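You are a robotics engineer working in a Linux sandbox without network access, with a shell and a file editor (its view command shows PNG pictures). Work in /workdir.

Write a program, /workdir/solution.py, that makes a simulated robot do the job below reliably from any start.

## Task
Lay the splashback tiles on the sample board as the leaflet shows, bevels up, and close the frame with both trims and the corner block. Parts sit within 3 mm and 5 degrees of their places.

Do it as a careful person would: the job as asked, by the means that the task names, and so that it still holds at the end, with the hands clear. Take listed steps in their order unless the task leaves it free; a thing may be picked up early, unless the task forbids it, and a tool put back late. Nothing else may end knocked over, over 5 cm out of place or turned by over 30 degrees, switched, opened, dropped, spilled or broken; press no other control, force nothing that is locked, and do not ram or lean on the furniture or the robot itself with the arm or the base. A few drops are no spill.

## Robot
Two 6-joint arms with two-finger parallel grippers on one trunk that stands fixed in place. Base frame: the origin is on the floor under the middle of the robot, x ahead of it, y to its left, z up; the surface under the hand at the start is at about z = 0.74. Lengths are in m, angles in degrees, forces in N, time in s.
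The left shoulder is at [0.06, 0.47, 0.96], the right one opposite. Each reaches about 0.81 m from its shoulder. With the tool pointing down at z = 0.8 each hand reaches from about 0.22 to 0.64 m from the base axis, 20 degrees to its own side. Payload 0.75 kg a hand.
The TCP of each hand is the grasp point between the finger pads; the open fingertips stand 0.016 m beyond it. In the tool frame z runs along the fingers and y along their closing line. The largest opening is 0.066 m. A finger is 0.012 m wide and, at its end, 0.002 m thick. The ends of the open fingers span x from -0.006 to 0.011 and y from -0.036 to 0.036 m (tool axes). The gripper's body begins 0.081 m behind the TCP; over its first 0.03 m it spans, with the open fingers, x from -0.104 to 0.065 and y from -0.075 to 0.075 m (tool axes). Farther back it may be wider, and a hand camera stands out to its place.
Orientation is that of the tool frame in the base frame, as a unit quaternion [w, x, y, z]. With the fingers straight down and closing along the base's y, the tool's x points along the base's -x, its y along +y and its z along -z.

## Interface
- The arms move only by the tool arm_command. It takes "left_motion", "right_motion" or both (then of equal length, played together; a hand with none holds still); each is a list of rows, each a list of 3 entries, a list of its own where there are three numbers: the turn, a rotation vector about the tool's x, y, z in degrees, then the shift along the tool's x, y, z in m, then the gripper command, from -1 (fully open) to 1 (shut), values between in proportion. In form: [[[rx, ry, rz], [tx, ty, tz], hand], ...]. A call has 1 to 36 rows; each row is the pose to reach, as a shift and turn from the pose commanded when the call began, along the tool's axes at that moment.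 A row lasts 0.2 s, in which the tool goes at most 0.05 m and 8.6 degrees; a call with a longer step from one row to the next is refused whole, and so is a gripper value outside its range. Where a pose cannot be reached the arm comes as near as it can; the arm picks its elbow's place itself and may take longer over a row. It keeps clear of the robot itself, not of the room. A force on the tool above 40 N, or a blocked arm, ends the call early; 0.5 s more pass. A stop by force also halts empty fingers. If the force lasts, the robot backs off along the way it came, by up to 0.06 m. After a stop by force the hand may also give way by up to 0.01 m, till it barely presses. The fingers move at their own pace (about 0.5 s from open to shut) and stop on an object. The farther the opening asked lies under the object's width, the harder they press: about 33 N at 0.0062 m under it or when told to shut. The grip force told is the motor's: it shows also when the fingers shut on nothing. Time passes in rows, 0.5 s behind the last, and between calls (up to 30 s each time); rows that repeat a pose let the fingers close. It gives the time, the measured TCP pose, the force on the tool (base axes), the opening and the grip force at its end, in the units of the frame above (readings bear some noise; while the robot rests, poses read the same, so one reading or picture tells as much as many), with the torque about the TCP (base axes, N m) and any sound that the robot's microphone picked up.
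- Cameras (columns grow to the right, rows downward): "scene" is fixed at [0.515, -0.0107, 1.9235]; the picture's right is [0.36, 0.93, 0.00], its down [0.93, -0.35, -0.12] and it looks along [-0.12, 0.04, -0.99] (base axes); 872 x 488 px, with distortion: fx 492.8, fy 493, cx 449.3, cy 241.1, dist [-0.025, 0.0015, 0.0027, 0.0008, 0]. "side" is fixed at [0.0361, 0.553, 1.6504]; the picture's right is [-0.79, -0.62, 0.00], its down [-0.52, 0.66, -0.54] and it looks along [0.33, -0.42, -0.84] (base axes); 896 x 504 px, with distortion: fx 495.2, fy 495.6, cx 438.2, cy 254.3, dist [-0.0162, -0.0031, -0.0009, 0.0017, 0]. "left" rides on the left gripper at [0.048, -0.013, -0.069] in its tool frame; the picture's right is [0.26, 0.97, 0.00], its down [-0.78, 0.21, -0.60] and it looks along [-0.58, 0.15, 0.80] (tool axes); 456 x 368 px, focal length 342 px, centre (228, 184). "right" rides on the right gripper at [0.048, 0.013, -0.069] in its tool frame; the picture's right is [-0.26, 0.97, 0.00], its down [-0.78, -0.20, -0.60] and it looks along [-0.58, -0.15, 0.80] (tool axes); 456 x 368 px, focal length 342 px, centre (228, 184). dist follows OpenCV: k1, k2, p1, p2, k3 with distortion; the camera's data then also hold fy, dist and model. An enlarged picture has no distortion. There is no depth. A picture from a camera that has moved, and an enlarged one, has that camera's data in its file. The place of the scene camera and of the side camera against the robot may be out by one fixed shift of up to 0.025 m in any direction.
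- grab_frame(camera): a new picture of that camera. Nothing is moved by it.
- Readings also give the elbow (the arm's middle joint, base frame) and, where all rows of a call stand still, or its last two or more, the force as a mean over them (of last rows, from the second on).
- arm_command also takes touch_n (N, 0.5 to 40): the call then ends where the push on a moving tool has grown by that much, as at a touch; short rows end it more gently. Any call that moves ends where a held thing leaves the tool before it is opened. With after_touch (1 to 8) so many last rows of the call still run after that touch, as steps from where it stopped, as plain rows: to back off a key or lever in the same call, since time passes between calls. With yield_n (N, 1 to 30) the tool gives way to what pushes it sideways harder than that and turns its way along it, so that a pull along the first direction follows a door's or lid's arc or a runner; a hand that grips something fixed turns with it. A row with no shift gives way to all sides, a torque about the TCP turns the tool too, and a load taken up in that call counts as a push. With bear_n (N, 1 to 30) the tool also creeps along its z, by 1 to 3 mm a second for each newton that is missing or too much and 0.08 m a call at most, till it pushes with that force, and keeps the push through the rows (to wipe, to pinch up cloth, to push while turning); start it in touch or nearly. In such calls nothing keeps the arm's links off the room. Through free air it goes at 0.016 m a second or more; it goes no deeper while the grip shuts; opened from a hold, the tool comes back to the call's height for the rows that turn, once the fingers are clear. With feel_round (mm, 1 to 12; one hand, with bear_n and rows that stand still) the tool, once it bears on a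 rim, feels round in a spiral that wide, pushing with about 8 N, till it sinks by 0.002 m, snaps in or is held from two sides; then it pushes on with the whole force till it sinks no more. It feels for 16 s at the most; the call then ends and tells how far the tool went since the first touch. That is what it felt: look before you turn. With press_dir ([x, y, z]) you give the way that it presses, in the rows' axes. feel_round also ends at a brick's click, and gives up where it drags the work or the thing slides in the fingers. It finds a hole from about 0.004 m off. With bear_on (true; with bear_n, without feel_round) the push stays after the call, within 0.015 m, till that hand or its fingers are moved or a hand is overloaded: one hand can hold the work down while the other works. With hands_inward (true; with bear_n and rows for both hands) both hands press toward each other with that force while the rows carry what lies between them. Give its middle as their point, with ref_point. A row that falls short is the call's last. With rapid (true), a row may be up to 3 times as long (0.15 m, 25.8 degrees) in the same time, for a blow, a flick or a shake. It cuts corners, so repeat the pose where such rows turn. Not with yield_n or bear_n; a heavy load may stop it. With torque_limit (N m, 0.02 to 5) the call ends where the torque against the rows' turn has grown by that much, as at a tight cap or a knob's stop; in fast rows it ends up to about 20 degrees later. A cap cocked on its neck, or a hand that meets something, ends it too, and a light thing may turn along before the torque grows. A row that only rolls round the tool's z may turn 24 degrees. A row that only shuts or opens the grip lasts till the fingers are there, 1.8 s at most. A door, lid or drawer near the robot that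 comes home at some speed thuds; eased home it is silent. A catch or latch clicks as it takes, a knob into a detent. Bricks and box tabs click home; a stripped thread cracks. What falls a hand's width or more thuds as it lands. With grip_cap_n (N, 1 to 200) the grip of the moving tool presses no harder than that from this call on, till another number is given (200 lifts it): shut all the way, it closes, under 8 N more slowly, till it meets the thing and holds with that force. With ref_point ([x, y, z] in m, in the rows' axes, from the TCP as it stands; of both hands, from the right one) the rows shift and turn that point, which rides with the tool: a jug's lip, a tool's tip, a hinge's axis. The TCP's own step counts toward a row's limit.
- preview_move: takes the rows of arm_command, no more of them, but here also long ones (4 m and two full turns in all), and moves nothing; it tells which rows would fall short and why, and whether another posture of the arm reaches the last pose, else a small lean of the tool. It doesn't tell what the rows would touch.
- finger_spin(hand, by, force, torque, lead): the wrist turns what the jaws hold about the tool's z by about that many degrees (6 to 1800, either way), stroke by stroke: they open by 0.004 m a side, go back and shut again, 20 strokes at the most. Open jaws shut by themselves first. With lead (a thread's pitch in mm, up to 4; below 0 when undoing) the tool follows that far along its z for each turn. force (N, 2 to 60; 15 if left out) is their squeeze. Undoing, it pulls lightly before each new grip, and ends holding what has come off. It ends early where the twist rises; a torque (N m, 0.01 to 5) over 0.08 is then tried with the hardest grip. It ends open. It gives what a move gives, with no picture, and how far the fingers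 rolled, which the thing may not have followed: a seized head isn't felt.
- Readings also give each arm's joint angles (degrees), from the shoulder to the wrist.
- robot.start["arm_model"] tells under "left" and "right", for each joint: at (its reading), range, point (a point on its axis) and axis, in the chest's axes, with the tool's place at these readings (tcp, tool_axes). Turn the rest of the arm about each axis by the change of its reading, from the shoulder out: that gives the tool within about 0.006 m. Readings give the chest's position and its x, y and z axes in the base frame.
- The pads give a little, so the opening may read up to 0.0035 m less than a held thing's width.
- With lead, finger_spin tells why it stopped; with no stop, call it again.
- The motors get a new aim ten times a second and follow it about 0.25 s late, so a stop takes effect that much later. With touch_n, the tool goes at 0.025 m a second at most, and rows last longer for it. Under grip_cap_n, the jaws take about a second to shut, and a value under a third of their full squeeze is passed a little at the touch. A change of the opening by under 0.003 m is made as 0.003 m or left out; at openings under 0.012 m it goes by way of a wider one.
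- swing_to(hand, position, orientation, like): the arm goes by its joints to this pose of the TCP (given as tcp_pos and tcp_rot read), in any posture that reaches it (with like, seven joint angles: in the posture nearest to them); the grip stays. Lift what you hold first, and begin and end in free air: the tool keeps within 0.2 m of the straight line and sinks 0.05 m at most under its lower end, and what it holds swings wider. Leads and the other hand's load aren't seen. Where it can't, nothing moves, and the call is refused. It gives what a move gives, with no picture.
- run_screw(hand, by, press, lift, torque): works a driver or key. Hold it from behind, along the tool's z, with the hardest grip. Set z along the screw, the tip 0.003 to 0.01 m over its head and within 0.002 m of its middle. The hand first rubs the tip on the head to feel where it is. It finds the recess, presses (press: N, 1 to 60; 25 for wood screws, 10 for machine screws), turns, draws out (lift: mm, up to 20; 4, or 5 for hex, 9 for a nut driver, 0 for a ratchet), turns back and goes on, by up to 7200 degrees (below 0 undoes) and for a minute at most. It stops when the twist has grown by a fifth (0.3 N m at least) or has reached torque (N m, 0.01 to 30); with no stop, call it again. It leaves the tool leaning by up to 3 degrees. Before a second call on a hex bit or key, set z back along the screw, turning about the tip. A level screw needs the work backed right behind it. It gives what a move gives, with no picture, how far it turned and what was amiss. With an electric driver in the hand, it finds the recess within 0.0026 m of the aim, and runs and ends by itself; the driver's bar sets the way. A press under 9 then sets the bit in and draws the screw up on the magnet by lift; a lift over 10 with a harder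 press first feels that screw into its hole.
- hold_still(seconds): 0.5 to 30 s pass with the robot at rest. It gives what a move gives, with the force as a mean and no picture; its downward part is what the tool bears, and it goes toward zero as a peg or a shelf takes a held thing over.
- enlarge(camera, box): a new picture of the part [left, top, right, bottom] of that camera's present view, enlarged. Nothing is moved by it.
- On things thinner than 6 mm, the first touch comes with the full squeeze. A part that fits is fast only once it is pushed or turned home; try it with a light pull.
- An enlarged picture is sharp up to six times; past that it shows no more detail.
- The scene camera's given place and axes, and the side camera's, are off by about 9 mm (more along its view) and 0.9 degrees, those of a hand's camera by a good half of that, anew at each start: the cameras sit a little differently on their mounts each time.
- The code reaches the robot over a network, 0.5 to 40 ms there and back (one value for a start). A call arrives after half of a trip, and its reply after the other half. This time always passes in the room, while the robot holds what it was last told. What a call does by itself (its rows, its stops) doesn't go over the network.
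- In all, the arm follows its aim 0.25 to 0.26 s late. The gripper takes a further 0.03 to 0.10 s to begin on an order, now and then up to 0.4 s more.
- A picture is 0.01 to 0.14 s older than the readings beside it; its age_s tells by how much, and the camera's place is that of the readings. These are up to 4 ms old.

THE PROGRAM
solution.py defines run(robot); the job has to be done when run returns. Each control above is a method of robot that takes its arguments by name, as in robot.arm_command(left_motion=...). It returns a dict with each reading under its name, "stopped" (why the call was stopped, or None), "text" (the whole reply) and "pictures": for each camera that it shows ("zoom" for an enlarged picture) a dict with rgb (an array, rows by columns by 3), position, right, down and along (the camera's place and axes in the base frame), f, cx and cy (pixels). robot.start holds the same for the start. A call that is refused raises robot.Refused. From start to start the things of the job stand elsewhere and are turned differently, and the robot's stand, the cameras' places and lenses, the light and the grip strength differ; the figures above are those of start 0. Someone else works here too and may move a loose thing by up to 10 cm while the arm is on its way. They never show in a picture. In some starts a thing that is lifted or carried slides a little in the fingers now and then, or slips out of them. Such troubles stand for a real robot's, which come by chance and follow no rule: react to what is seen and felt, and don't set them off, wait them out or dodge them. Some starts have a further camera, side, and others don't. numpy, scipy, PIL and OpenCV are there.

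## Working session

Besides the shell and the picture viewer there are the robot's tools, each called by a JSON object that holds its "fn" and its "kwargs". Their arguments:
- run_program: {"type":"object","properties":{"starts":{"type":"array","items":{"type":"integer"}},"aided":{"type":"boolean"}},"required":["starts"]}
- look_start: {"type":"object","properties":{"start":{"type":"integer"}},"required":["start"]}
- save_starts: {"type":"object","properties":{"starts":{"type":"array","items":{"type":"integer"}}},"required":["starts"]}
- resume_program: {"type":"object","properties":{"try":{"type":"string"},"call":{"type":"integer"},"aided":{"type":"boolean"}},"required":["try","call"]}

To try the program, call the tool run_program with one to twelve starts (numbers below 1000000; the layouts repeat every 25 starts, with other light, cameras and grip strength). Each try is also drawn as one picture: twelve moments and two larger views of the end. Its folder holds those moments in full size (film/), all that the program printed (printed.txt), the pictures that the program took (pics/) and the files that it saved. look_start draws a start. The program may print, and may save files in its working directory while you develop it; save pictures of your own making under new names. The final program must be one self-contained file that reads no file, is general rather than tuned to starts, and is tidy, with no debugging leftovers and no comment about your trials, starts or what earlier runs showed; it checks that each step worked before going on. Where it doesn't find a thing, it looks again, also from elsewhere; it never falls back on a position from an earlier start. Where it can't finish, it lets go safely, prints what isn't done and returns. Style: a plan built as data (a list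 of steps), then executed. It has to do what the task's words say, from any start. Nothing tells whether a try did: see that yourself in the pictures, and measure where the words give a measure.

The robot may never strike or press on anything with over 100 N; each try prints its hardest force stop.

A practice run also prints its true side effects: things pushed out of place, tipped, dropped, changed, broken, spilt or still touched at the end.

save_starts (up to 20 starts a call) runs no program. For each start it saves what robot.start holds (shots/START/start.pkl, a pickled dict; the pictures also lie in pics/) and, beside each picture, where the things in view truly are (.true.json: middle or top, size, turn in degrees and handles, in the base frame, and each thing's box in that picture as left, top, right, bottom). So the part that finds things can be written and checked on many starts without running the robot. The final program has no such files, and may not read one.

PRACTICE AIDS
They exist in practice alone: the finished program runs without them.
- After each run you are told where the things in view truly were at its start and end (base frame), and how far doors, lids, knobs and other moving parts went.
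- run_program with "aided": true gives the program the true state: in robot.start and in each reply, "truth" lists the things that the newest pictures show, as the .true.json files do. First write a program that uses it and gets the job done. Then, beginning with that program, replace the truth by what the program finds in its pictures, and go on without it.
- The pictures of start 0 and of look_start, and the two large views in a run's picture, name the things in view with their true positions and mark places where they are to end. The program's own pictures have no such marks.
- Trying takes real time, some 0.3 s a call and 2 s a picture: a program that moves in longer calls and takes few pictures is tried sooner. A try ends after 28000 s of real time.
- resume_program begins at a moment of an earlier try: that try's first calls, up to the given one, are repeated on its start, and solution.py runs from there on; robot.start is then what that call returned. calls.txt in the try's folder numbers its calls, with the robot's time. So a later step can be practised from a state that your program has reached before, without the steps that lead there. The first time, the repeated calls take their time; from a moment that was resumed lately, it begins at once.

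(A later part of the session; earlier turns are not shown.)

```bash
cd /workdir && cat src/g_arm.py src/i_hands.py
```

```text
# ---------------------------------------------------------------- one arm

OPEN = 66 * MM
JOINT_ZERO = np.array([0, 78.77, 11.23, 0, 0, 0]) * DEG
JOINT_LOW = np.array([-125, -105, 23, -120, 15, -170]) * DEG
JOINT_HIGH = np.array([125, -9.4, 155, 120, 122, 170]) * DEG
JOINT_LEVER = np.array([0.6, 0.55, 0.35, 0.2, 0.2, 0.1])
JOINT_STIFFNESS = np.array([70, 270, 260, 38, 38, 20])
JOINT_SIGN = {"left": np.array([-1, 1, 1, -1, 1, -1]), "right": np.ones(6)}
# What may part the true tool from the read one: joint zeros, the base, the fingers, and a local rest.
LOCAL_SPREAD = spread(0.7, 0.5, 0.15, 0.15)
ERROR_SPREAD = np.r_[np.array([1.5, 0.8, 0.8, 2.2, 2.2, 2.2]) * DEG, np.array([25, 25, 4]) * MM,
                     0.3 * DEG, 0.3 * DEG, spread(1, 1.5, 0.3, 0.3), LOCAL_SPREAD]


def between(start, end, share):
    return nudged(start, difference(end, start) * share)


class Arm:
    """Keeps track of an arm's command, friction and errors; poses are true ones, in the room."""

    def __init__(self, robot, side):
        self.robot, self.side = robot, side
        self.mount = camera_mount(side)
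        self.errors, self.doubt = np.zeros(len(ERROR_SPREAD)), np.diag(ERROR_SPREAD ** 2)
        self.edges = np.zeros((2, 6))
        self.sense = np.zeros(6)
        self.opening = OPEN
        self.busy, self.calibrated = True, False
        self.load = self.grip = None
        self.read(robot.start)
        self.aim = self.q - friction_band(self.q)[0]
        self.looked_at = self.q

    def read(self, reply):
        side = self.side
        q = np.radians(reply[f"{side}_joint angles"])[[0, 1, 3, 4, 5, 6]] * JOINT_SIGN[side] - JOINT_ZERO
        miss = reply[f"{side}_tcp_pos"] - forward(side, q)[:3, 3]
        self.q = q + np.linalg.pinv(rates(lambda v: forward(side, v), q)[:3]) @ miss
        self.width, self.stopped = reply[f"{side}_gripper_width"], reply.get("stopped")
        self.reply = reply

    def tool_at(self, q, errors=None):
        e = self.errors if errors is None else errors
        base = frame(turn([e[9], e[10], 0]), SHOULDERS[self.side] + e[6:9])
        tool = shifted(forward(self.side, q + e[:6]), -SHOULDERS[self.side]) @ nudged(np.eye(4), e[11:17])
        return nudged(base @ tool, e[17:])

    def joints_at(self, pose):
        e = self.errors
        base = frame(turn([e[9], e[10], 0]), SHOULDERS[self.side] + e[6:9])
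        tool = inverse(base) @ nudged(pose, -e[17:]) @ inverse(nudged(np.eye(4), e[11:17]))
        return joints_for(self.side, shifted(tool, SHOULDERS[self.side])) - e[:6]

    @property
    def tool(self):
        return self.tool_at(self.q)

    def expected_camera(self, view):
        """The pose of the hand's camera for this view, its covariance, and its rates over the errors."""
        q = self.q + np.linalg.pinv(rates(lambda v: forward(self.side, v), self.q), 0.02) @ difference(
            view.given @ inverse(camera_mount(self.side)), forward(self.side, self.q))
        kept = np.r_[np.ones(17), np.full(6, np.exp(-np.linalg.norm(q - self.looked_at) / (40 * DEG)))]
        self.errors, self.looked_at = self.errors * kept, q
        self.doubt = self.doubt * np.outer(kept, kept) + np.diag((1 - kept ** 2) * ERROR_SPREAD ** 2)
        change = rates(lambda e: self.tool_at(q, e) @ self.mount, self.errors)
        covariance = change @ self.doubt @ change.T + np.diag(spread(0.15, 0.15, 0.04, 0.04) ** 2)
        return self.tool_at(q) @ self.mount, covariance, change

    def learn(self, expected, found):
        """Takes in where a fit, begun from expected_camera, has found the camera."""
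        camera, covariance, change = expected
        gain = self.doubt @ change.T @ np.linalg.inv(covariance)
        self.errors = self.errors + gain @ difference(found.camera, camera)
        self.doubt = self.doubt - gain @ (covariance - found.covariance) @ gain.T

    def lag(self, q, sense):
        middle, half = friction_band(q)
        return middle - sense * half + np.where(sense > 0, self.edges[0], self.edges[1]) * np.abs(sense)

    def send(self, aims, opening=None):
        """Plays joint commands as rows, splitting any that is too long."""
        self.opening = self.opening if opening is None else opening
        grip = float(np.clip(1 - 2 * self.opening / OPEN, -1, 1))
        steps = []
        for last, aim in zip([self.aim] + list(aims), aims):
            step = difference(forward(self.side, aim), forward(self.side, last))
            count = int(max(np.linalg.norm(step[:3]) / 0.045, np.linalg.norm(step[3:]) / (7.8 * DEG))) + 1
            steps += [last + (aim - last) * (k + 1) / count for k in range(count)]
        for first in range(0, len(steps), 36):
            origin = inverse(forward(self.side, self.aim))
            moves = [origin @ forward(self.side, aim) for aim in steps[first:first + 36]]
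            rows = [[np.degrees(turn_vector(m[:3, :3])).tolist(), m[:3, 3].tolist(), grip] for m in moves]
            self.read(self.robot.arm_command(**{f"{self.side}_motion": rows}))
            self.aim = steps[first:first + 36][-1]
            if self.stopped:
                self.aim, self.sense = self.q - friction_band(self.q)[0], np.zeros(6)
                raise Trouble(f"the {self.side} arm was stopped: {self.stopped}")

    def set_fingers(self, opening):
        self.send([self.aim] * 2, opening)

    def follow(self, path, opening=None, free=True):
        """Runs along a path of joint angles, with each command set beyond its joint's friction."""
        path, start = np.clip(path, JOINT_LOW - DEG, JOINT_HIGH + 0.6 * DEG), self.q
        idle = np.abs(path - start).max(0) * JOINT_LEVER < 0.25 * MM
        aims, anchor = [], start
        for q in path:
            moved = np.abs(q - anchor) > 0.02 * DEG
            self.sense = np.where(moved, np.sign(q - anchor), self.sense) * ~idle
            anchor = np.where(moved, q, anchor)
            aims.append(q - self.lag(q, self.sense))
        self.send(aims, opening)
        if free:
            moved = (self.q - start) * self.sense > 0.3 * DEG
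            surprise = np.clip(self.q - path[-1], -0.6 * DEG, 0.6 * DEG) * moved * 0.3
            self.edges += surprise * np.array([self.sense > 0, self.sense < 0])

    def line(self, start, end, speed):
        """Joint angles along a straight line, easing into its end."""
        step = difference(end, start)
        length = max(np.linalg.norm(step[:3]), np.linalg.norm(step[3:]) * 0.15)
        shares = 1 - (1 - np.linspace(0, 1, int(length / (speed * 0.2)) + 3)[1:]) ** 1.5
        return [self.joints_at(between(start, end, share)) for share in shares]

    def loaded(self, q, force):
        """Where the soft joints have to be sent for the fingertips to exert this force at q."""
        return q + force @ rates(lambda v: forward(self.side, v) @ frame(None, TIP), q)[:3] / JOINT_STIFFNESS

    def glide(self, pose, speed=0.06, **options):
        self.follow(self.line(self.tool, pose, speed), **options)

    def nudge(self, steps):
        """Adds these joint steps to the present commands, one row for each."""
        aims = [self.aim]
        for step in steps:
            sense = np.where(np.abs(step) * JOINT_LEVER > 0.1 * MM, np.sign(step), self.sense)
            aims.append(aims[-1] + step + (sense - self.sense) * friction_band(self.q)[1] * 0.6)
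            self.sense = sense
        self.send(aims[1:])

    def settle(self, miss, tolerance, tries):
        """Shrinks miss(tool pose) without the shoulder and the elbow, whose jerks are too long for that."""
        for _ in range(tries):
            left = miss(self.tool)
            if np.abs(left).max() < tolerance:
                break
            ease = np.array([0.6 * (np.abs(left).max() > 1.6 * MM), 0, 0, 1, 1, 1])
            rate = np.array([miss(self.tool_at(self.q + step)) - left for step in np.diag(ease) * 1e-4]).T / 1e-4
            self.nudge([-ease * np.linalg.solve(rate.T @ rate + 0.04 ** 2 * np.eye(6), rate.T @ left)])

    def dip(self, q, depth):
        """The joint step by which the shoulder alone lowers the tool by this depth."""
        return np.eye(6)[1] * depth / np.linalg.norm((forward(self.side, q)[:3, 3] - SHOULDERS[self.side])[:2])

    def descend(self, pose):
        """Goes down to the pose; tells by how much the tool stays above it."""
        self.glide(pose)
        for _ in range(2):
            if (self.tool - pose)[2, 3] > 1.2 * MM:
                self.nudge([self.dip(self.q, (self.tool - pose)[2, 3] - 0.5 * MM)])
        return (self.tool - pose)[2, 3]

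    def swing(self, q):
        """Goes by the robot's own planning, after which the commanded pose is known exactly."""
        pose = forward(self.side, q)
        x, y, z, w = Rotation.from_matrix(pose[:3, :3]).as_quat()
        self.read(self.robot.swing_to(hand=self.side, position=pose[:3, 3].tolist(), orientation=[w, x, y, z]))
        self.aim, self.sense = q, np.zeros(6)


# ---------------------------------------------------------------- what the hands do

NEARBY = spread(0.8, 0.01, 0.01, 0.8)
HELD = np.array([6 * MM, 1.5 * MM, 3 * MM, 1 * DEG, 4 * DEG, 1.5 * DEG])
ASKEW = spread(6, 5, 6, 5)
# Spin against the arm's heading, and tilt, of the views by which an arm learns its errors.
CALIBRATION = np.array([(0, 10), (70, 6), (140, -22), (-30, 25), (-85, 12)]) * DEG
PRESS_FORCE, FLOOR_FRICTION = 10.0, 0.5
HOVER, PIN_ENTRY, PIN_APPROACH = 15.5 * MM, 12.8 * MM, 6.5 * MM
PIN_SEARCH = np.array([(0, 0), (0, 0), (1, 0), (-1, 0), (0, 1.2), (0, -1.2), (2, 0), (-2, 0)]) * MM


def park_joints(side):
    sign = np.sign(SHOULDERS[side][1])
    return joints_for(side, frame(rot_z(-sign * 90 * DEG) @ DOWN, (0.08, 0.2 * sign, 1.02)))


def level_miss(pose, goal, points):
    """How far, seen from above, these points lie from where the goal would have them."""
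    return (apply(pose, points) - apply(goal, points))[:, :2].ravel()


class Hands:
    """Moves one arm at a time while the other waits out of the scene camera's view."""

    def __init__(self, robot, room):
        self.robot, self.room = robot, room
        self.arms = [Arm(robot, side) for side in SHOULDERS]
        self.planner = Planner(room, self.arms)

    def outline(self, arm, opening=None):
        """Points of the hand and its load, in the tool frame."""
        points = hand_points(arm.width if opening is None else opening)
        return points if arm.load is None else np.vstack([points, apply(inverse(arm.grip), arm.load.shape.corners)])

    def hoisted(self, pose, points):
        return shifted(pose, UP * max(self.room.ceiling - apply(pose, points)[:, 2].min(), 0))

    def travel(self, arm, pose, opening=None):
        """Rises clear of all things and goes to the pose, or to above it where it lies lower."""
        for other in self.arms:
            if other is not arm:
                self.park(other)
        arm.busy, points = True, np.vstack([self.outline(arm), self.outline(arm, opening)])
        start = self.hoisted(arm.tool, points)
        rise = arm.line(arm.tool, start, 0.08) if start[2, 3] > arm.tool[2, 3] + 6 * MM else []
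        if rise and opening not in (None, arm.opening):
            arm.follow(rise)
            rise = []
        goal = arm.joints_at(self.hoisted(pose, points))
        arm.follow(rise + self.planner.route(arm, arm.joints_at(start), goal, points), opening)

    def park(self, arm):
        if arm.busy:
            arm.busy = False
            if arm.calibrated:
                self.travel(arm, arm.tool_at(park_joints(arm.side)), OPEN)
            arm.swing(park_joints(arm.side))
            arm.busy = False

    def picture(self, arm):
        return View(self.robot.grab_frame(camera=arm.side)["pictures"][arm.side])

    def look(self, arm, part=None, guesses=(), rough=False):
        """Corrects the arm's errors from its camera, and finds the part from the best (pose, doubt) guess."""
        view = self.picture(arm)
        hide_fingers(view, arm.mount, arm.width)
        expected = camera, covariance, _ = arm.expected_camera(view)
        start = align_roughly(view, camera, self.room.things) if rough else camera
        self.room.mask(view, start)
        results = []
        for pose, doubt in guesses or [(None, None)]:
            others = [Thing(t.kind, t.pose) for t in self.room.things if t is not part]
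            twins = [Thing(part.kind, pose)] if part else []
            doubts = {**dict.fromkeys(others[1:], NEARBY), **dict.fromkeys(twins, doubt)}
            found = fit([view], camera, covariance, others + twins, doubts,
                        (20, 12, 8, 4, 2, 2) if rough else (14, 8, 4, 2, 2), start)
            present = [thing for thing in others if not found.refutes(thing)]
            if found.share(*present, *twins) > 0.6 and all(
                    found.confirms(twin, 6 if doubt is HELD else 10)
                    and twin.place[2] > self.room.support(twin.place) - 1.5 * MM for twin in twins):
                merit = sum(found.matched[twin].sum() for twin in twins) * (0.85 if doubt is ASKEW else 1)
                results.append((merit, found, twins))
                if found.share(*twins) > 0.85:
                    break
        if not results:
            return False
        _, found, twins = max(results, key=lambda result: result[0])
        arm.learn(expected, found)
        if part:
            part.pose = arm.tool @ arm.mount @ inverse(found.camera) @ twins[0].pose if part is arm.load \
                else twins[0].pose
        return True

    def inspect(self, arm, part, rotation):
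        """Finds a part from close by: lying flat if the picture allows it, else askew."""
        self.travel(arm, self.planner.lookout(arm, rotation, part.place), OPEN)
        level = flat(*part.place[:2], self.room.support(part.place), yaw_of(part.pose))
        guesses = [(pose, LYING) for pose in near_misses(level, part.shape)]
        guesses.insert(len(guesses) if self.room.rests(part) else 0, (part.pose, ASKEW))
        if not self.look(arm, part, guesses):
            raise Trouble(f"the {part.kind} is not where it should be")

    def calibrate(self, arm):
        """Finds the camera's place on the hand, then the arm's errors from views of known things."""
        shoulder, board = SHOULDERS[arm.side], self.room.board.pose
        corner = apply(board, np.clip(apply(inverse(board), shoulder), (-0.17, -0.27, 0), (-0.03, -0.03, 0)))
        sights = sorted((p.place for p in self.room.parts), key=lambda p: np.linalg.norm(p - (corner + shoulder) / 2))
        fitting = learnt = 0
        for (spin, tilt), sight in zip(itertools.cycle(CALIBRATION), [corner] * 2 + sights[:2] + [corner] + sights):
            rotation = rot_z(np.arctan2(*(sight - shoulder)[1::-1]) + spin) @ rot_y(-tilt) @ DOWN
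            self.travel(arm, self.planner.lookout(arm, rotation, sight, 0.12 if learnt else 0.2), OPEN)
            if fitting < 0.7:
                shots = []
                for opening in (OPEN / 2, OPEN):
                    arm.set_fingers(opening)
                    shots.append((self.picture(arm), arm.width))
                arm.mount, fitting = fit_mount(shots, camera_mount(arm.side))
            learnt += fitting >= 0.7 and self.look(arm, rough=True)
            if learnt == len(CALIBRATION):
                arm.calibrated = True
                return
        raise Trouble(f"the {arm.side} arm cannot be calibrated")

    def check_load(self, arm):
        if not -5 * MM < arm.width - arm.load.shape.size[1] < 2 * MM:
            raise Trouble(f"the {arm.load.kind} is not held")

    def take(self, arm, part, grip):
        width, tool = part.shape.size[1], part.pose @ grip
        self.travel(arm, tool, width + GRASP_ROOM)
        arm.settle(lambda pose: level_miss(pose, tool, [TIP]), 2.5 * MM, 2)
        if arm.descend(tool) > 3 * MM:
            raise Trouble(f"the fingers do not get down round the {part.kind}")
        arm.set_fingers(width - 9 * MM)
        miss = (part.place - (arm.tool @ inverse(grip))[:3, 3]) @ arm.tool[:3, :3]
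        arm.load, arm.grip = part, grip @ frame(None, -miss * (1, 0, 1))
        self.check_load(arm)

    def look_at_load(self, arm, closely=False):
        """Finds how the load lies in the fingers; only the scene camera sees the ends of a trim."""
        part, held = arm.load, arm.tool @ inverse(arm.grip)
        trim = len(part.shape.holes) > 1
        self.check_load(arm)
        slips = [flat(slide * MM, 0, 0) for slide in ((0,) if trim else (0, -6, 6, -12, 12))]
        slips += [frame(rot_y(angle * DEG)) for angle in (-10, 10)]
        if not self.look(arm, part, [(held @ slip, HELD) for slip in slips]):
            raise Trouble(f"the {part.kind} does not lie well in the fingers")
        if trim:
            part.pose = part.pose @ flat((inverse(part.pose) @ arm.tool - arm.grip)[0] @ np.r_[TIP, 1], 0, 0)
            if closely:
                self.room.refine(part, arm_hulls(arm))
        arm.grip = inverse(part.pose) @ arm.tool

    def choose(self, arm, spots):
        """The best of the spots for the load as it is held, and the load's pose there."""
        _, spot, pose = self.planner.hold(arm, arm.load, arm.grip, spots)
        if spot is None:
            raise Trouble(f"the {arm.load.kind} cannot be set down as it is held")
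        return spot, pose

    def lower(self, arm, height):
        """Brings the load straight down until its middle would be at this height."""
        arm.glide(shifted(arm.tool, UP * (height - (arm.tool @ inverse(arm.grip))[2, 3])), 0.03, free=False)
        arm.load.pose = arm.tool @ inverse(arm.grip)

    def release(self, arm):
        part, arm.load = arm.load, None
        arm.set_fingers(part.shape.size[1] + RELEASE_ROOM)
        part.pose = flat(*part.place[:2], self.room.support(part.place), yaw_of(part.pose))

    def set_down(self, arm, pose):
        """Lowers the load on to a level place; tells whether it has met nothing on the way."""
        corners = arm.load.shape.corners
        arm.glide(shifted(pose, UP * HOVER) @ arm.grip)
        arm.settle(lambda tool: level_miss(tool @ inverse(arm.grip), pose, corners), 1.0 * MM, 5)
        self.lower(arm, pose[2, 3] - 2 * MM)
        return apply(arm.load.pose, corners)[:, 2].max() - pose[2, 3] < 4.5 * MM

    def thread(self, arm, pose):
        """Lowers the load over its pins; tells whether they have entered.

        The shoulder alone brings it to them: its arc is known beforehand, however the joint jerks.
        """
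        def arrival(tool):
            q = arm.joints_at(tool)
            return arm.tool_at(q + arm.dip(q, (tool @ inverse(arm.grip) - entry)[2, 3])) @ inverse(arm.grip)

        part, entry = arm.load, shifted(pose, UP * PIN_ENTRY)
        holes, q = [(x, 0, 0) for x in part.shape.holes], arm.joints_at(entry @ arm.grip)
        arm.glide(arm.tool_at(q - arm.dip(q, PIN_APPROACH)))
        self.look_at_load(arm, closely=True)
        arm.settle(lambda tool: level_miss(arrival(tool), entry, holes), 0.45 * MM, 8)
        arc = arm.dip(arm.q, (arm.tool @ inverse(arm.grip) - entry)[2, 3] + 2.5 * MM)
        rest = arm.joints_at(shifted(entry, -UP * (PIN_ENTRY - 2.5 * MM - PIN_RELEASE)) @ arm.grip) - q
        arm.nudge([arc / 4] * 4 + [rest / 3] * 3)
        self.look_at_load(arm)
        return apply(part.pose, holes)[:, 2].max() - pose[2, 3] < 9 * MM

    def put(self, arm, spots):
        """Brings the load to one of the spots, and lets go only once it is down."""
        part = arm.load
        spot, pose = self.choose(arm, spots)
        for offset in PIN_SEARCH if spot.pinned else PIN_SEARCH[:2]:
            self.travel(arm, pose @ arm.grip)
            self.look_at_load(arm)
            spot, pose = self.choose(arm, spots)
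            if np.abs(level_miss(part.pose, pose, part.shape.corners)).max() > 0.02:
                self.travel(arm, pose @ arm.grip)
                self.look_at_load(arm)
            if (self.thread if spot.pinned else self.set_down)(arm, pose @ flat(*offset, 0)):
                return self.release(arm)
        raise Trouble(f"the {part.kind} does not go down")

    def put_aside(self, arm):
        """Sets the load down on a free place, without a look at it."""
        _, pose = self.choose(arm, list(itertools.islice(self.planner.free_spots(arm.load), 60)))
        self.travel(arm, pose @ arm.grip)
        self.lower(arm, pose[2, 3])
        self.release(arm)

    def carry(self, plan):
        arm, part, planned = plan.arm, plan.part, plan.pose
        part.pose = planned
        self.inspect(arm, part, (part.pose @ plan.grip)[:3, :3])
        if np.abs(level_miss(part.pose, planned, part.shape.corners)).max() < 4 * MM:
            self.take(arm, part, plan.grip)
            self.put(arm, plan.spots)

    def poise(self, arm, start):
        """Brings the shut fingertips over the start of a stroke, after a look from there."""
        self.travel(arm, start, OPEN)
        self.look(arm)
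        arm.set_fingers(0.0)
        arm.settle(lambda pose: level_miss(pose, start, [TIP]), 2 * MM, 2)

    def push(self, tile, stroke, ahead, expected):
        """Pushes a tile by its side, stopping short at first because the joints move in jerks."""
        arm, start, end = stroke.arm, stroke.start, shifted(stroke.start, stroke.shift)
        self.poise(arm, start)
        if arm.descend(start) > 3.5 * MM:
            raise Trouble(f"the fingers do not get down beside the {tile.kind}")
        arm.glide(shifted(end, -ahead * 0.8 * MM), 0.025, free=False)
        arm.settle(lambda pose: np.maximum(apply(end, [TIP]) @ ahead - apply(pose, TIP) @ ahead, 0), 0.35 * MM, 3)
        arm.glide(shifted(arm.tool, UP * 0.03 - ahead * 3 * MM), 0.08)
        tile.pose = expected

    def bear_on(self, stroke):
        """Presses the shut fingertips on a part's top and draws them along, if the stroke has a shift."""
        arm, start = stroke.arm, shifted(stroke.start, -UP * 1.5 * MM)
        self.poise(arm, start)
        arm.glide(shifted(start, UP * 4 * MM))
        down = -UP * PRESS_FORCE
        along = down + unit(stroke.shift) * PRESS_FORCE * FLOOR_FRICTION
        path = arm.line(start, shifted(start, stroke.shift), 0.035)
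        arm.follow([arm.loaded(arm.joints_at(start), force) for force in (down / 3, down * 2 / 3, down, down, along)]
                   + [arm.loaded(q, along) for q in path], free=False)
        height = (arm.tool - stroke.start)[2, 3]
        arm.follow([arm.loaded(arm.q, force) for force in (down, down / 2)]
                   + arm.line(arm.tool, shifted(arm.tool, UP * 0.03), 0.05))
        return height
```

```bash
cd /workdir && cat src/h_plan.py
```

```text
# ---------------------------------------------------------------- the hand's shape and reach

def lattice(xs, ys, zs):
    return list(itertools.product(np.linspace(*xs), np.linspace(*ys), np.linspace(*zs)))


DOWN = np.diag([-1.0, 1.0, -1.0])
FINGER_SHELL = np.array([(x, y, 15.7 - back) for back in (0, 2.5, 5, 8, 12, 17, 23, 30, 40)
                         for x in np.linspace(-2.2 - 0.36 * back, 8.7 + 0.2 * back, 5)
                         for y in (0, 1.9 + 0.44 * back)] + lattice((-32, 32, 4), (0, 26, 2), (-48, -48, 1))) * MM
BODY = [np.array(part) * MM for part in (
    lattice((-32, 32, 3), (-77, 77, 9), (-104, -74, 2)), lattice((33, 69, 4), (-30, 30, 5), (-92, -59, 2)),
    [(x, y, z) for x, z in ((-70, -83), (-106, -83), (-124, -108), (-90, -130), (-30, -100)) for y in (-24, 0, 24)],
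    lattice((-45, 45, 3), (-35, 35, 2), (-200, -110, 4)))]
PLATE_FRONT, PLATE_TOP = 0.186, 0.845
JOINT_EASE = np.array([10, 2, 6, 25, 10, 20]) * DEG


def hand_points(width):
    return np.vstack([finger(FINGER_SHELL, -1, width), finger(FINGER_SHELL, 1, width), *BODY])


def arm_hulls(arm):
    """Clouds of points whose convex hulls together hold the whole arm."""
    elbow, wrist, _ = chain(arm.side, arm.q + arm.errors[:6])
    cube = np.array(lattice(*[(-1, 1, 2)] * 3))
    links = [np.vstack([end + cube * size for end in ends]) + arm.errors[6:9]
             for size, *ends in ((0.025, wrist, elbow), (0.05, elbow, (elbow + wrist) / 2),
                                 (0.05, elbow, SHOULDERS[arm.side]))]
    return links + [apply(arm.tool, part) for part in (*BODY, *(finger(FINGER_SHELL, s, arm.width) for s in (-1, 1)))]


def crowding(gap):
    """What a narrow gap costs."""
    return (max(3.5 * MM - gap, 0) / (1.5 * MM)) ** 2 if gap > 1.0 * MM else np.inf


def plate_gap(arm, q, points):
    """How far these points of the tool stay from the plate on which the arms stand."""
    points = apply(forward(arm.side, q), points)
    return np.maximum(points[:, 0] - PLATE_FRONT, points[:, 2] - PLATE_TOP).min()


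def strain(arm, pose):
    """What a pose costs the arm: more near its limits, and endless beyond them."""
    q = arm.joints_at(pose)
    room = np.minimum(q - JOINT_LOW, JOINT_HIGH - q)
    if room.min() <= 0:
        return np.inf
    return 0.6 * np.exp(-room / JOINT_EASE).sum() + 0.05 * q[3] ** 2 + 0.02 * q[5] ** 2 \
        + crowding(plate_gap(arm, q, HAND) / 3 + MM)


def grip_styles(shape):
    """(cost, tool pose in the thing's frame) of the ways to take it across its width."""
    length = shape.size[0]
    height = 6.5 * MM if shape.holes else 1.6 * MM
    offsets = (0, -0.15, 0.15, -0.3, 0.3) if shape.size[1] < 0.1 * length else (0, -0.13, 0.13)
    tilts = np.array([0, 12, 22, 30, 37, 43, -12, -22, -30, -35]) * DEG
    rolls = np.array([0, -6, 6] if shape.holes else [0]) * DEG
    styles = []
    for tilt, roll, offset in itertools.product(tilts, rolls, offsets):
        rotation = rot_x(roll) @ rot_y(-tilt) @ DOWN
        tip = np.array([offset * length, 0, height + 5.5 * MM * abs(np.sin(tilt))])
        cost = 1.3 * tilt ** 2 + 0.2 * (tilt < 0) + 25 * abs(roll) + 15 * offset ** 2 + 10 * abs(offset) * length
        styles.append((cost, frame(rotation, tip - rotation @ TIP)))
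    return styles


def leanings():
    """Tool orientations, leaning to all sides and spun all round."""
    leans = [np.eye(3)] + [turn(heading(side * DEG) * tilt * DEG)
                           for tilt in (15, 25, 33, 40, 46) for side in range(0, 360, 15)]
    return np.array([lean @ rot_z(spin * DEG) @ DOWN for lean in leans for spin in range(0, 360, 30)])


LEANINGS = leanings()
HAND = hand_points(OPEN)
SHUT_FINGERS = hand_points(0.0)[:2 * len(FINGER_SHELL)]
GRASP_ROOM, RELEASE_ROOM = 11 * MM, 7 * MM
PIN_RELEASE = 3.5 * MM
PUSH_HEIGHT, PUSH_RUN_UP = 2.2 * MM, 4 * MM
DRAG_LENGTH, DRAG_LAG = 75 * MM, 5 * MM
# (cost, spin, lean, distance back, distance inward) of the places to look from, the cheapest first.
LOOKOUTS = sorted((abs(spin) / 20 + abs(lean) / 12 + 20 * back + 10 * abs(pull), spin * DEG, lean * DEG, back, pull)
                  for spin in (0, -25, 25, -50, 50, -90, 90) for lean in (0, 12, -12, 24)
                  for back in (0, 0.025, 0.05, 0.09) for pull in np.arange(-0.06, 0.13, 0.02))
# Pairs of joint steps by which a route may leave its start and come to its goal: raised, or drawn in.
DETOURS = sorted(itertools.product(np.array([(0, 0, 0, 0, 0, 0), (0, -10, 0, 0, 10, 0), (0, -22, 0, 0, 22, 0),
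                                             (0, -12, 18, 0, -4, 0), (0, -25, 37, 0, -8, 0),
                                             (0, -40, 60, 0, -12, 0)]) * DEG, repeat=2),
                 key=lambda pair: np.abs(pair).sum())


def fingertip(rotation, direction):
    """From the TCP to where the shut fingers first meet a tile's side, at the height of their lowest corner."""
    points = SHUT_FINGERS @ rotation.T
    lowest = points[:, 2].min()
    points = points[points[:, 2] < lowest + TILE_HEIGHT - BEVEL[1] - PUSH_HEIGHT + 0.5 * MM]
    lead = points @ direction
    point = points[lead > lead.max() - 0.6 * MM].mean(0)
    return np.r_[(point + direction * (lead.max() - point @ direction))[:2], lowest]


# ---------------------------------------------------------------- planning

@dataclass
class Carry:
    """The pose is the part's present one, turned within its symmetry so that the grip fits it."""
    cost: float
    arm: Arm
    part: Thing
    pose: np.ndarray
    grip: np.ndarray
    spots: list


@dataclass
class Stroke:
    """A move of the shut fingertips, from the tool pose start by shift."""
    cost: float
    arm: Arm
    start: np.ndarray
    shift: np.ndarray


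@dataclass
class Spot:
    """A pose in which a part may be let go; a pinned one is let go a little above it."""
    cost: float
    pose: np.ndarray
    pinned: bool = False


def cheapest(options):
    best = min(options, key=lambda option: option.cost, default=None)
    return best if best and best.cost < np.inf else None


class Planner:
    """Chooses grips, spots and strokes that the arms can reach and that touch nothing else."""

    def __init__(self, room, arms):
        self.room, self.arms = room, arms

    def change(self, arm):
        return 0.5 * any(other.busy for other in self.arms if other is not arm)

    def hold(self, arm, part, grip, spots, taking=False):
        """(cost, spot, the part's pose there) of the best spot at which to have the part in this grip."""
        points = hand_points(part.shape.size[1] + (GRASP_ROOM if taking else RELEASE_ROOM))
        best = (np.inf, None, None)
        for spot in spots:
            for turned in part.shape.turns if spot.cost < best[0] else ():
                pose = spot.pose @ turned
                tool = shifted(pose @ grip, UP * PIN_RELEASE * spot.pinned)
                cost = spot.cost + strain(arm, tool)
                if cost < best[0]:
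                    cost += crowding(self.room.clearance(apply(tool, points), self.room.support(pose[:3, 3]), part))
                if cost < best[0]:
                    best = (cost, spot, pose)
        return best

    def holds(self, part, spots, taking=False):
        """The same for each arm and style of grip that is possible at all."""
        found = {(arm, k): self.hold(arm, part, grip, spots, taking)
                 for arm in self.arms for k, (_, grip) in enumerate(grip_styles(part.shape))}
        return {key: hold for key, hold in found.items() if hold[0] < np.inf}

    def join(self, part, takes, puts, spots):
        styles = grip_styles(part.shape)
        return cheapest(Carry(takes[arm, k][0] + puts[arm, k][0] + styles[k][0] + self.change(arm), arm, part,
                              takes[arm, k][2], styles[k][1], spots)
                        for arm, k in takes if (arm, k) in puts)

    def carry(self, parts, spots):
        """The best way to bring one of the parts to one of the spots, if need be by way of a free place."""
        puts = self.holds(parts[0], spots)
        takes = {part: self.holds(part, [Spot(0, part.pose)], True) for part in parts}
        direct = cheapest(filter(None, (self.join(part, takes[part], puts, spots) for part in parts)))
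        if direct or not puts or not any(takes.values()):
            return direct
        relays = []
        for spot in self.free_spots(parts[0]):
            midway = self.holds(parts[0], [spot], True)
            onward = self.join(parts[0], midway, puts, spots)
            for part in parts if onward else ():
                relay = self.join(part, takes[part], midway, [spot])
                if relay:
                    relay.cost += onward.cost
                    relays.append(relay)
            if len(relays) >= 12 * len(parts):
                break
        return cheapest(relays)

    def gap(self, part, pose):
        return self.room.clearance(apply(pose, part.shape.sole), self.room.support(pose[:3, 3]), part)

    def free_spots(self, part):
        """Free places on the table or the slab, those between the arms first."""
        places = itertools.product(np.arange(0.25, 0.6, 0.025), np.arange(-0.3, 0.31, 0.03))
        for x, y in sorted(places, key=lambda place: np.hypot(place[0] - 0.3, 1.5 * place[1])):
            level = self.room.support(np.array([x, y, 0]))
            for yaw in np.arange(0, part.shape.period, 30 * DEG):
                pose = flat(x, y, level, yaw)
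                corners = apply(pose, part.shape.corners)
                if corners[:, 0].min() > self.room.front and all(self.room.support(c) == level for c in corners) \
                        and self.gap(part, pose) > 8 * MM:
                    yield Spot(0, pose)

    def sweep(self, part, start, end):
        """The least gap beside a part that slides from start to end."""
        count = int(np.linalg.norm(end[:3, 3] - start[:3, 3]) / (8 * MM)) + 3
        return min(self.gap(part, between(start, end, share)) for share in np.linspace(0, 1, count)[1:])

    def staging(self, part, goal):
        """Spots short of a tile's goal, where the fingers may find room and from which it can be pushed home."""
        offsets = [(-back, side) for back in (8, 10, 12, 14, 17, 21, 27, 35, 45, 60, 75, 90, 105)
                   for side in (0, -2, -3.5, 2)]
        offsets += [(-back, way * side) for side in (8, 10, 12, 14, 17, 21) for way in (-1, 1) for back in (2, 3)]
        spots = []
        for offset in np.array(offsets) * MM:
            pose, lane = (shifted(goal, self.room.board.pose[:3, :2] @ shift)
                          for shift in (offset, np.where(np.abs(offset) < 5 * MM, offset, np.sign(offset) * 5 * MM)))
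            cost = np.abs(offset).max() / 0.03 + np.abs(offset).min() / 0.02 + crowding(self.gap(part, pose))
            if cost < np.inf and self.room.support(pose[:3, 3]) > TABLE_Z:
                cost += max(1 - self.sweep(part, pose, lane) / (2 * MM), 0) ** 2
            if cost < 8 and self.room.support(pose[:3, 3]) > TABLE_Z:
                spots.append(Spot(cost, pose))
        return sorted(spots, key=lambda spot: spot.cost)

    def stroke(self, part, costs, contacts, offset, shift):
        """The best stroke from one of the (cost, point) contacts; costs rate LEANINGS, offset places the TCP."""
        level, points, options = self.room.support(part.place), hand_points(0.0), []
        for arm, (extra, point) in itertools.product(self.arms, contacts):
            wrists = [p - LEANINGS @ (TIP + UP * WRIST_TO_TCP) - SHOULDERS[arm.side] for p in (point, point + shift)]
            for k in np.flatnonzero(np.linalg.norm(wrists, axis=2).max(0) < UPPER_ARM + FOREARM + 0.02):
                options.append((costs[k] + extra + self.change(arm), k, arm, point))
        best = Stroke(np.inf, None, None, None)
        for cost, k, arm, point in sorted(options, key=lambda option: option[0]):
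            if cost >= best.cost:
                break
            start = frame(LEANINGS[k], point - offset(LEANINGS[k]))
            end = shifted(start, shift)
            cost += max(strain(arm, pose) for pose in (start, end))
            if cost < best.cost:
                cost += crowding(min(self.room.clearance(apply(pose, points), level, part) for pose in (start, end)))
            if cost < best.cost:
                best = Stroke(cost, arm, start, shift)
        return cheapest([best])

    def push(self, tile, goal, extra):
        """(stroke, direction, expected pose) of the next push on a tile's side that brings it nearer its goal."""
        error = (goal[:3, 3] - tile.place) * (1, 1, 0)
        twist = wrap(yaw_of(goal) - yaw_of(tile.pose), tile.shape.period)
        if abs(twist) > 20 * DEG or not self.room.rests(tile) or self.room.support(tile.place) == TABLE_Z:
            return None
        half = np.array(tile.shape.size[:2]) / 2
        faces = [(heading(yaw_of(tile.pose) + k * np.pi / 2), *np.roll(half, k)) for k in range(4)]
        for ahead, depth, width in sorted(faces, key=lambda face: -error @ face[0] - abs(twist) * face[2] / 2):
            aside, left = np.cross(UP, ahead), error @ ahead
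            if left + abs(twist) * width < 0.6 * MM or left < -0.5 * MM or left < 0.15 * abs(error @ aside):
                continue
            along = max(left, 0.3 * MM) if left < 25 * MM else min(left - 12 * MM, 35 * MM)
            moves = [np.clip(error @ aside + lane, -0.4 * along, 0.4 * along)
                     for lane in ((0,) if left < 25 * MM else (0, -3 * MM, 3 * MM))]
            ends = [nudged(tile.pose, np.r_[ahead * along + aside * across, 0, 0, twist]) for across in moves]
            gaps = [min(self.sweep(tile, tile.pose, end), 2.5 * MM) for end in ends]
            across, end = moves[np.argmax(gaps)], ends[np.argmax(gaps)]
            if max(gaps) < -3 * MM and along > 6 * MM:
                continue
            gyration = depth ** 2 + width ** 2
            ideal = np.clip(-(gyration * twist + depth * across) / along, 9 * MM - width, width - 9 * MM)
            shift = ahead * (along - ideal * twist + PUSH_RUN_UP + extra) + aside * (across - depth * twist)
            face = tile.place - ahead * (depth + PUSH_RUN_UP) + UP * PUSH_HEIGHT
            contacts = [(abs(slide) * (along / gyration / (2 * DEG) + 20), face + aside * (ideal + slide))
                        for slide in np.arange(-28, 29, 7) * MM if abs(ideal + slide) < width - 4 * MM]
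            costs = 1 - LEANINGS[:, 2, 2] ** 2 + 0.6 * np.abs(LEANINGS[:, :, 0] @ ahead) \
                + 3 * np.maximum(0.35 - LEANINGS[:, :, 2] @ ahead, 0)
            stroke = self.stroke(tile, costs, contacts, lambda rotation: fingertip(rotation, ahead), shift)
            if stroke:
                return stroke, ahead, end
        return None

    def press(self, part, contacts, shift):
        """A stroke that bears on the part's top at one of the (cost, distance along it) contacts.

        It draws the part from a little behind its middle, so that a trim does not roll over.
        """
        def lowest(rotation):
            points = SHUT_FINGERS @ rotation.T
            return points[points[:, 2] < points[:, 2].min() + 0.6 * MM].mean(0)

        costs = 1.5 * (1 - LEANINGS[:, 2, 2] ** 2) + np.abs(LEANINGS[:, 2, 0])
        contacts = [(cost, apply(part.pose, (along, 0, part.shape.size[2])) - unit(shift) * 5 * MM)
                    for cost, along in contacts]
        return self.stroke(part, costs, contacts, lowest, shift)

    def drag(self, part, spots):
        """The next stroke that draws a part which cannot be taken toward a place where it can."""
        puts, styles = self.holds(part, spots), grip_styles(part.shape)
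        if not puts or self.holds(part, [Spot(0, part.pose)], True) and self.room.support(part.place) > TABLE_Z:
            return None
        reach, now = max(part.shape.size[0] / 2 - 10 * MM, 0), self.gap(part, part.pose)
        contacts = [(0.3 * abs(share), share * reach) for share in (0, -0.5, 0.5, -1, 1)]
        front = min(self.room.front, apply(part.pose, part.shape.corners)[:, 0].min())
        best = Stroke(np.inf, None, None, None)
        for length, angle in itertools.product((0.025, 0.05, 0.08, 0.12, 0.17, 0.25), np.arange(0, 360, 30) * DEG):
            end, cost = shifted(part.pose, heading(angle) * length), length / 0.03
            if cost < best.cost and apply(end, part.shape.corners)[:, 0].min() > front:
                cost += 2 * np.exp((min(now, 0) - self.sweep(part, part.pose, end)) / (3 * MM))
                takes = self.holds(part, [Spot(0, end)], True) if cost < min(best.cost, 30) else {}
                cost += min((take[0] + styles[k][0] + min(puts.get((arm, k), [np.inf])[0], 5)
                             for (arm, k), take in takes.items()), default=np.inf)
                stroke = cost < best.cost and self.press(part, contacts, heading(angle) * min(length + DRAG_LAG, DRAG_LENGTH))
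                if stroke and cost + stroke.cost < best.cost:
                    best = Stroke(cost + stroke.cost, stroke.arm, stroke.start, stroke.shift)
        return cheapest([best])

    def lookout(self, arm, rotation, point, distance=0.075):
        """A tool pose, turned about like this, from which the hand's camera shows the point."""
        best = Spot(np.inf, None)
        inward = unit((SHOULDERS[arm.side] - point) * (1, 1, 0))
        for cost, spin, lean, back, pull in LOOKOUTS:
            if cost >= best.cost:
                break
            turned = turn(np.cross(UP, inward) * lean) @ rot_z(spin) @ rotation
            pose = frame(turned, point - turned @ (-0.012 - 0.2 * back, 0, distance + back) + inward * pull)
            pose = shifted(pose, UP * max(self.room.ceiling - apply(pose, HAND)[:, 2].min(), 0))
            x, y, depth = apply(inverse(pose @ arm.mount), point)
            cost += 8 * (max(-y / depth - 0.25, 0) + max(abs(x) / depth - 0.3, 0))
            if cost < best.cost and strain(arm, pose) < 4 and self.room.headroom(apply(pose, HAND)) > 0:
                best = Spot(cost, pose)
        if best.pose is None:
            raise Trouble("there is no place to look from")
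        return best.pose

    def route(self, arm, start, goal, points):
        """Joint angles from start to goal that keep these points of the tool clear of everything."""
        def gap(q):
            return min(self.room.headroom(apply(arm.tool_at(q), points)), plate_gap(arm, q, points))

        wanted, best = min(gap(start), gap(goal), 20 * MM) - 2 * MM, (-np.inf, None)
        for out, back in DETOURS:
            knots = np.array([start, *np.clip([start + out, goal + back], JOINT_LOW, JOINT_HIGH), goal])
            times = np.r_[0, np.cumsum(np.abs(np.diff(knots, axis=0) * (1.6, 1.6, 1.3, 1, 1, 1)).max(1) + 1e-6)]
            shares = np.linspace(0, 1, int(times[-1] / (5.5 * DEG)) + 4)[1:]
            shares = (shares + (1 - np.cos(shares * np.pi)) / 2) / 2
            path = np.array([np.interp(shares * times[-1], times, column) for column in knots.T]).T
            for q in path[:-1]:
                tool = arm.tool_at(q)
                lift = self.room.ceiling - apply(tool, points)[:, 2].min()
                q[1] -= max(lift, 0) / np.linalg.norm((tool[:3, 3] - SHOULDERS[arm.side])[:2])
            best = max(best, (min(map(gap, path)), list(path)), key=lambda pair: pair[0])
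            if best[0] >= wanted:
                break
        return best[1]
```

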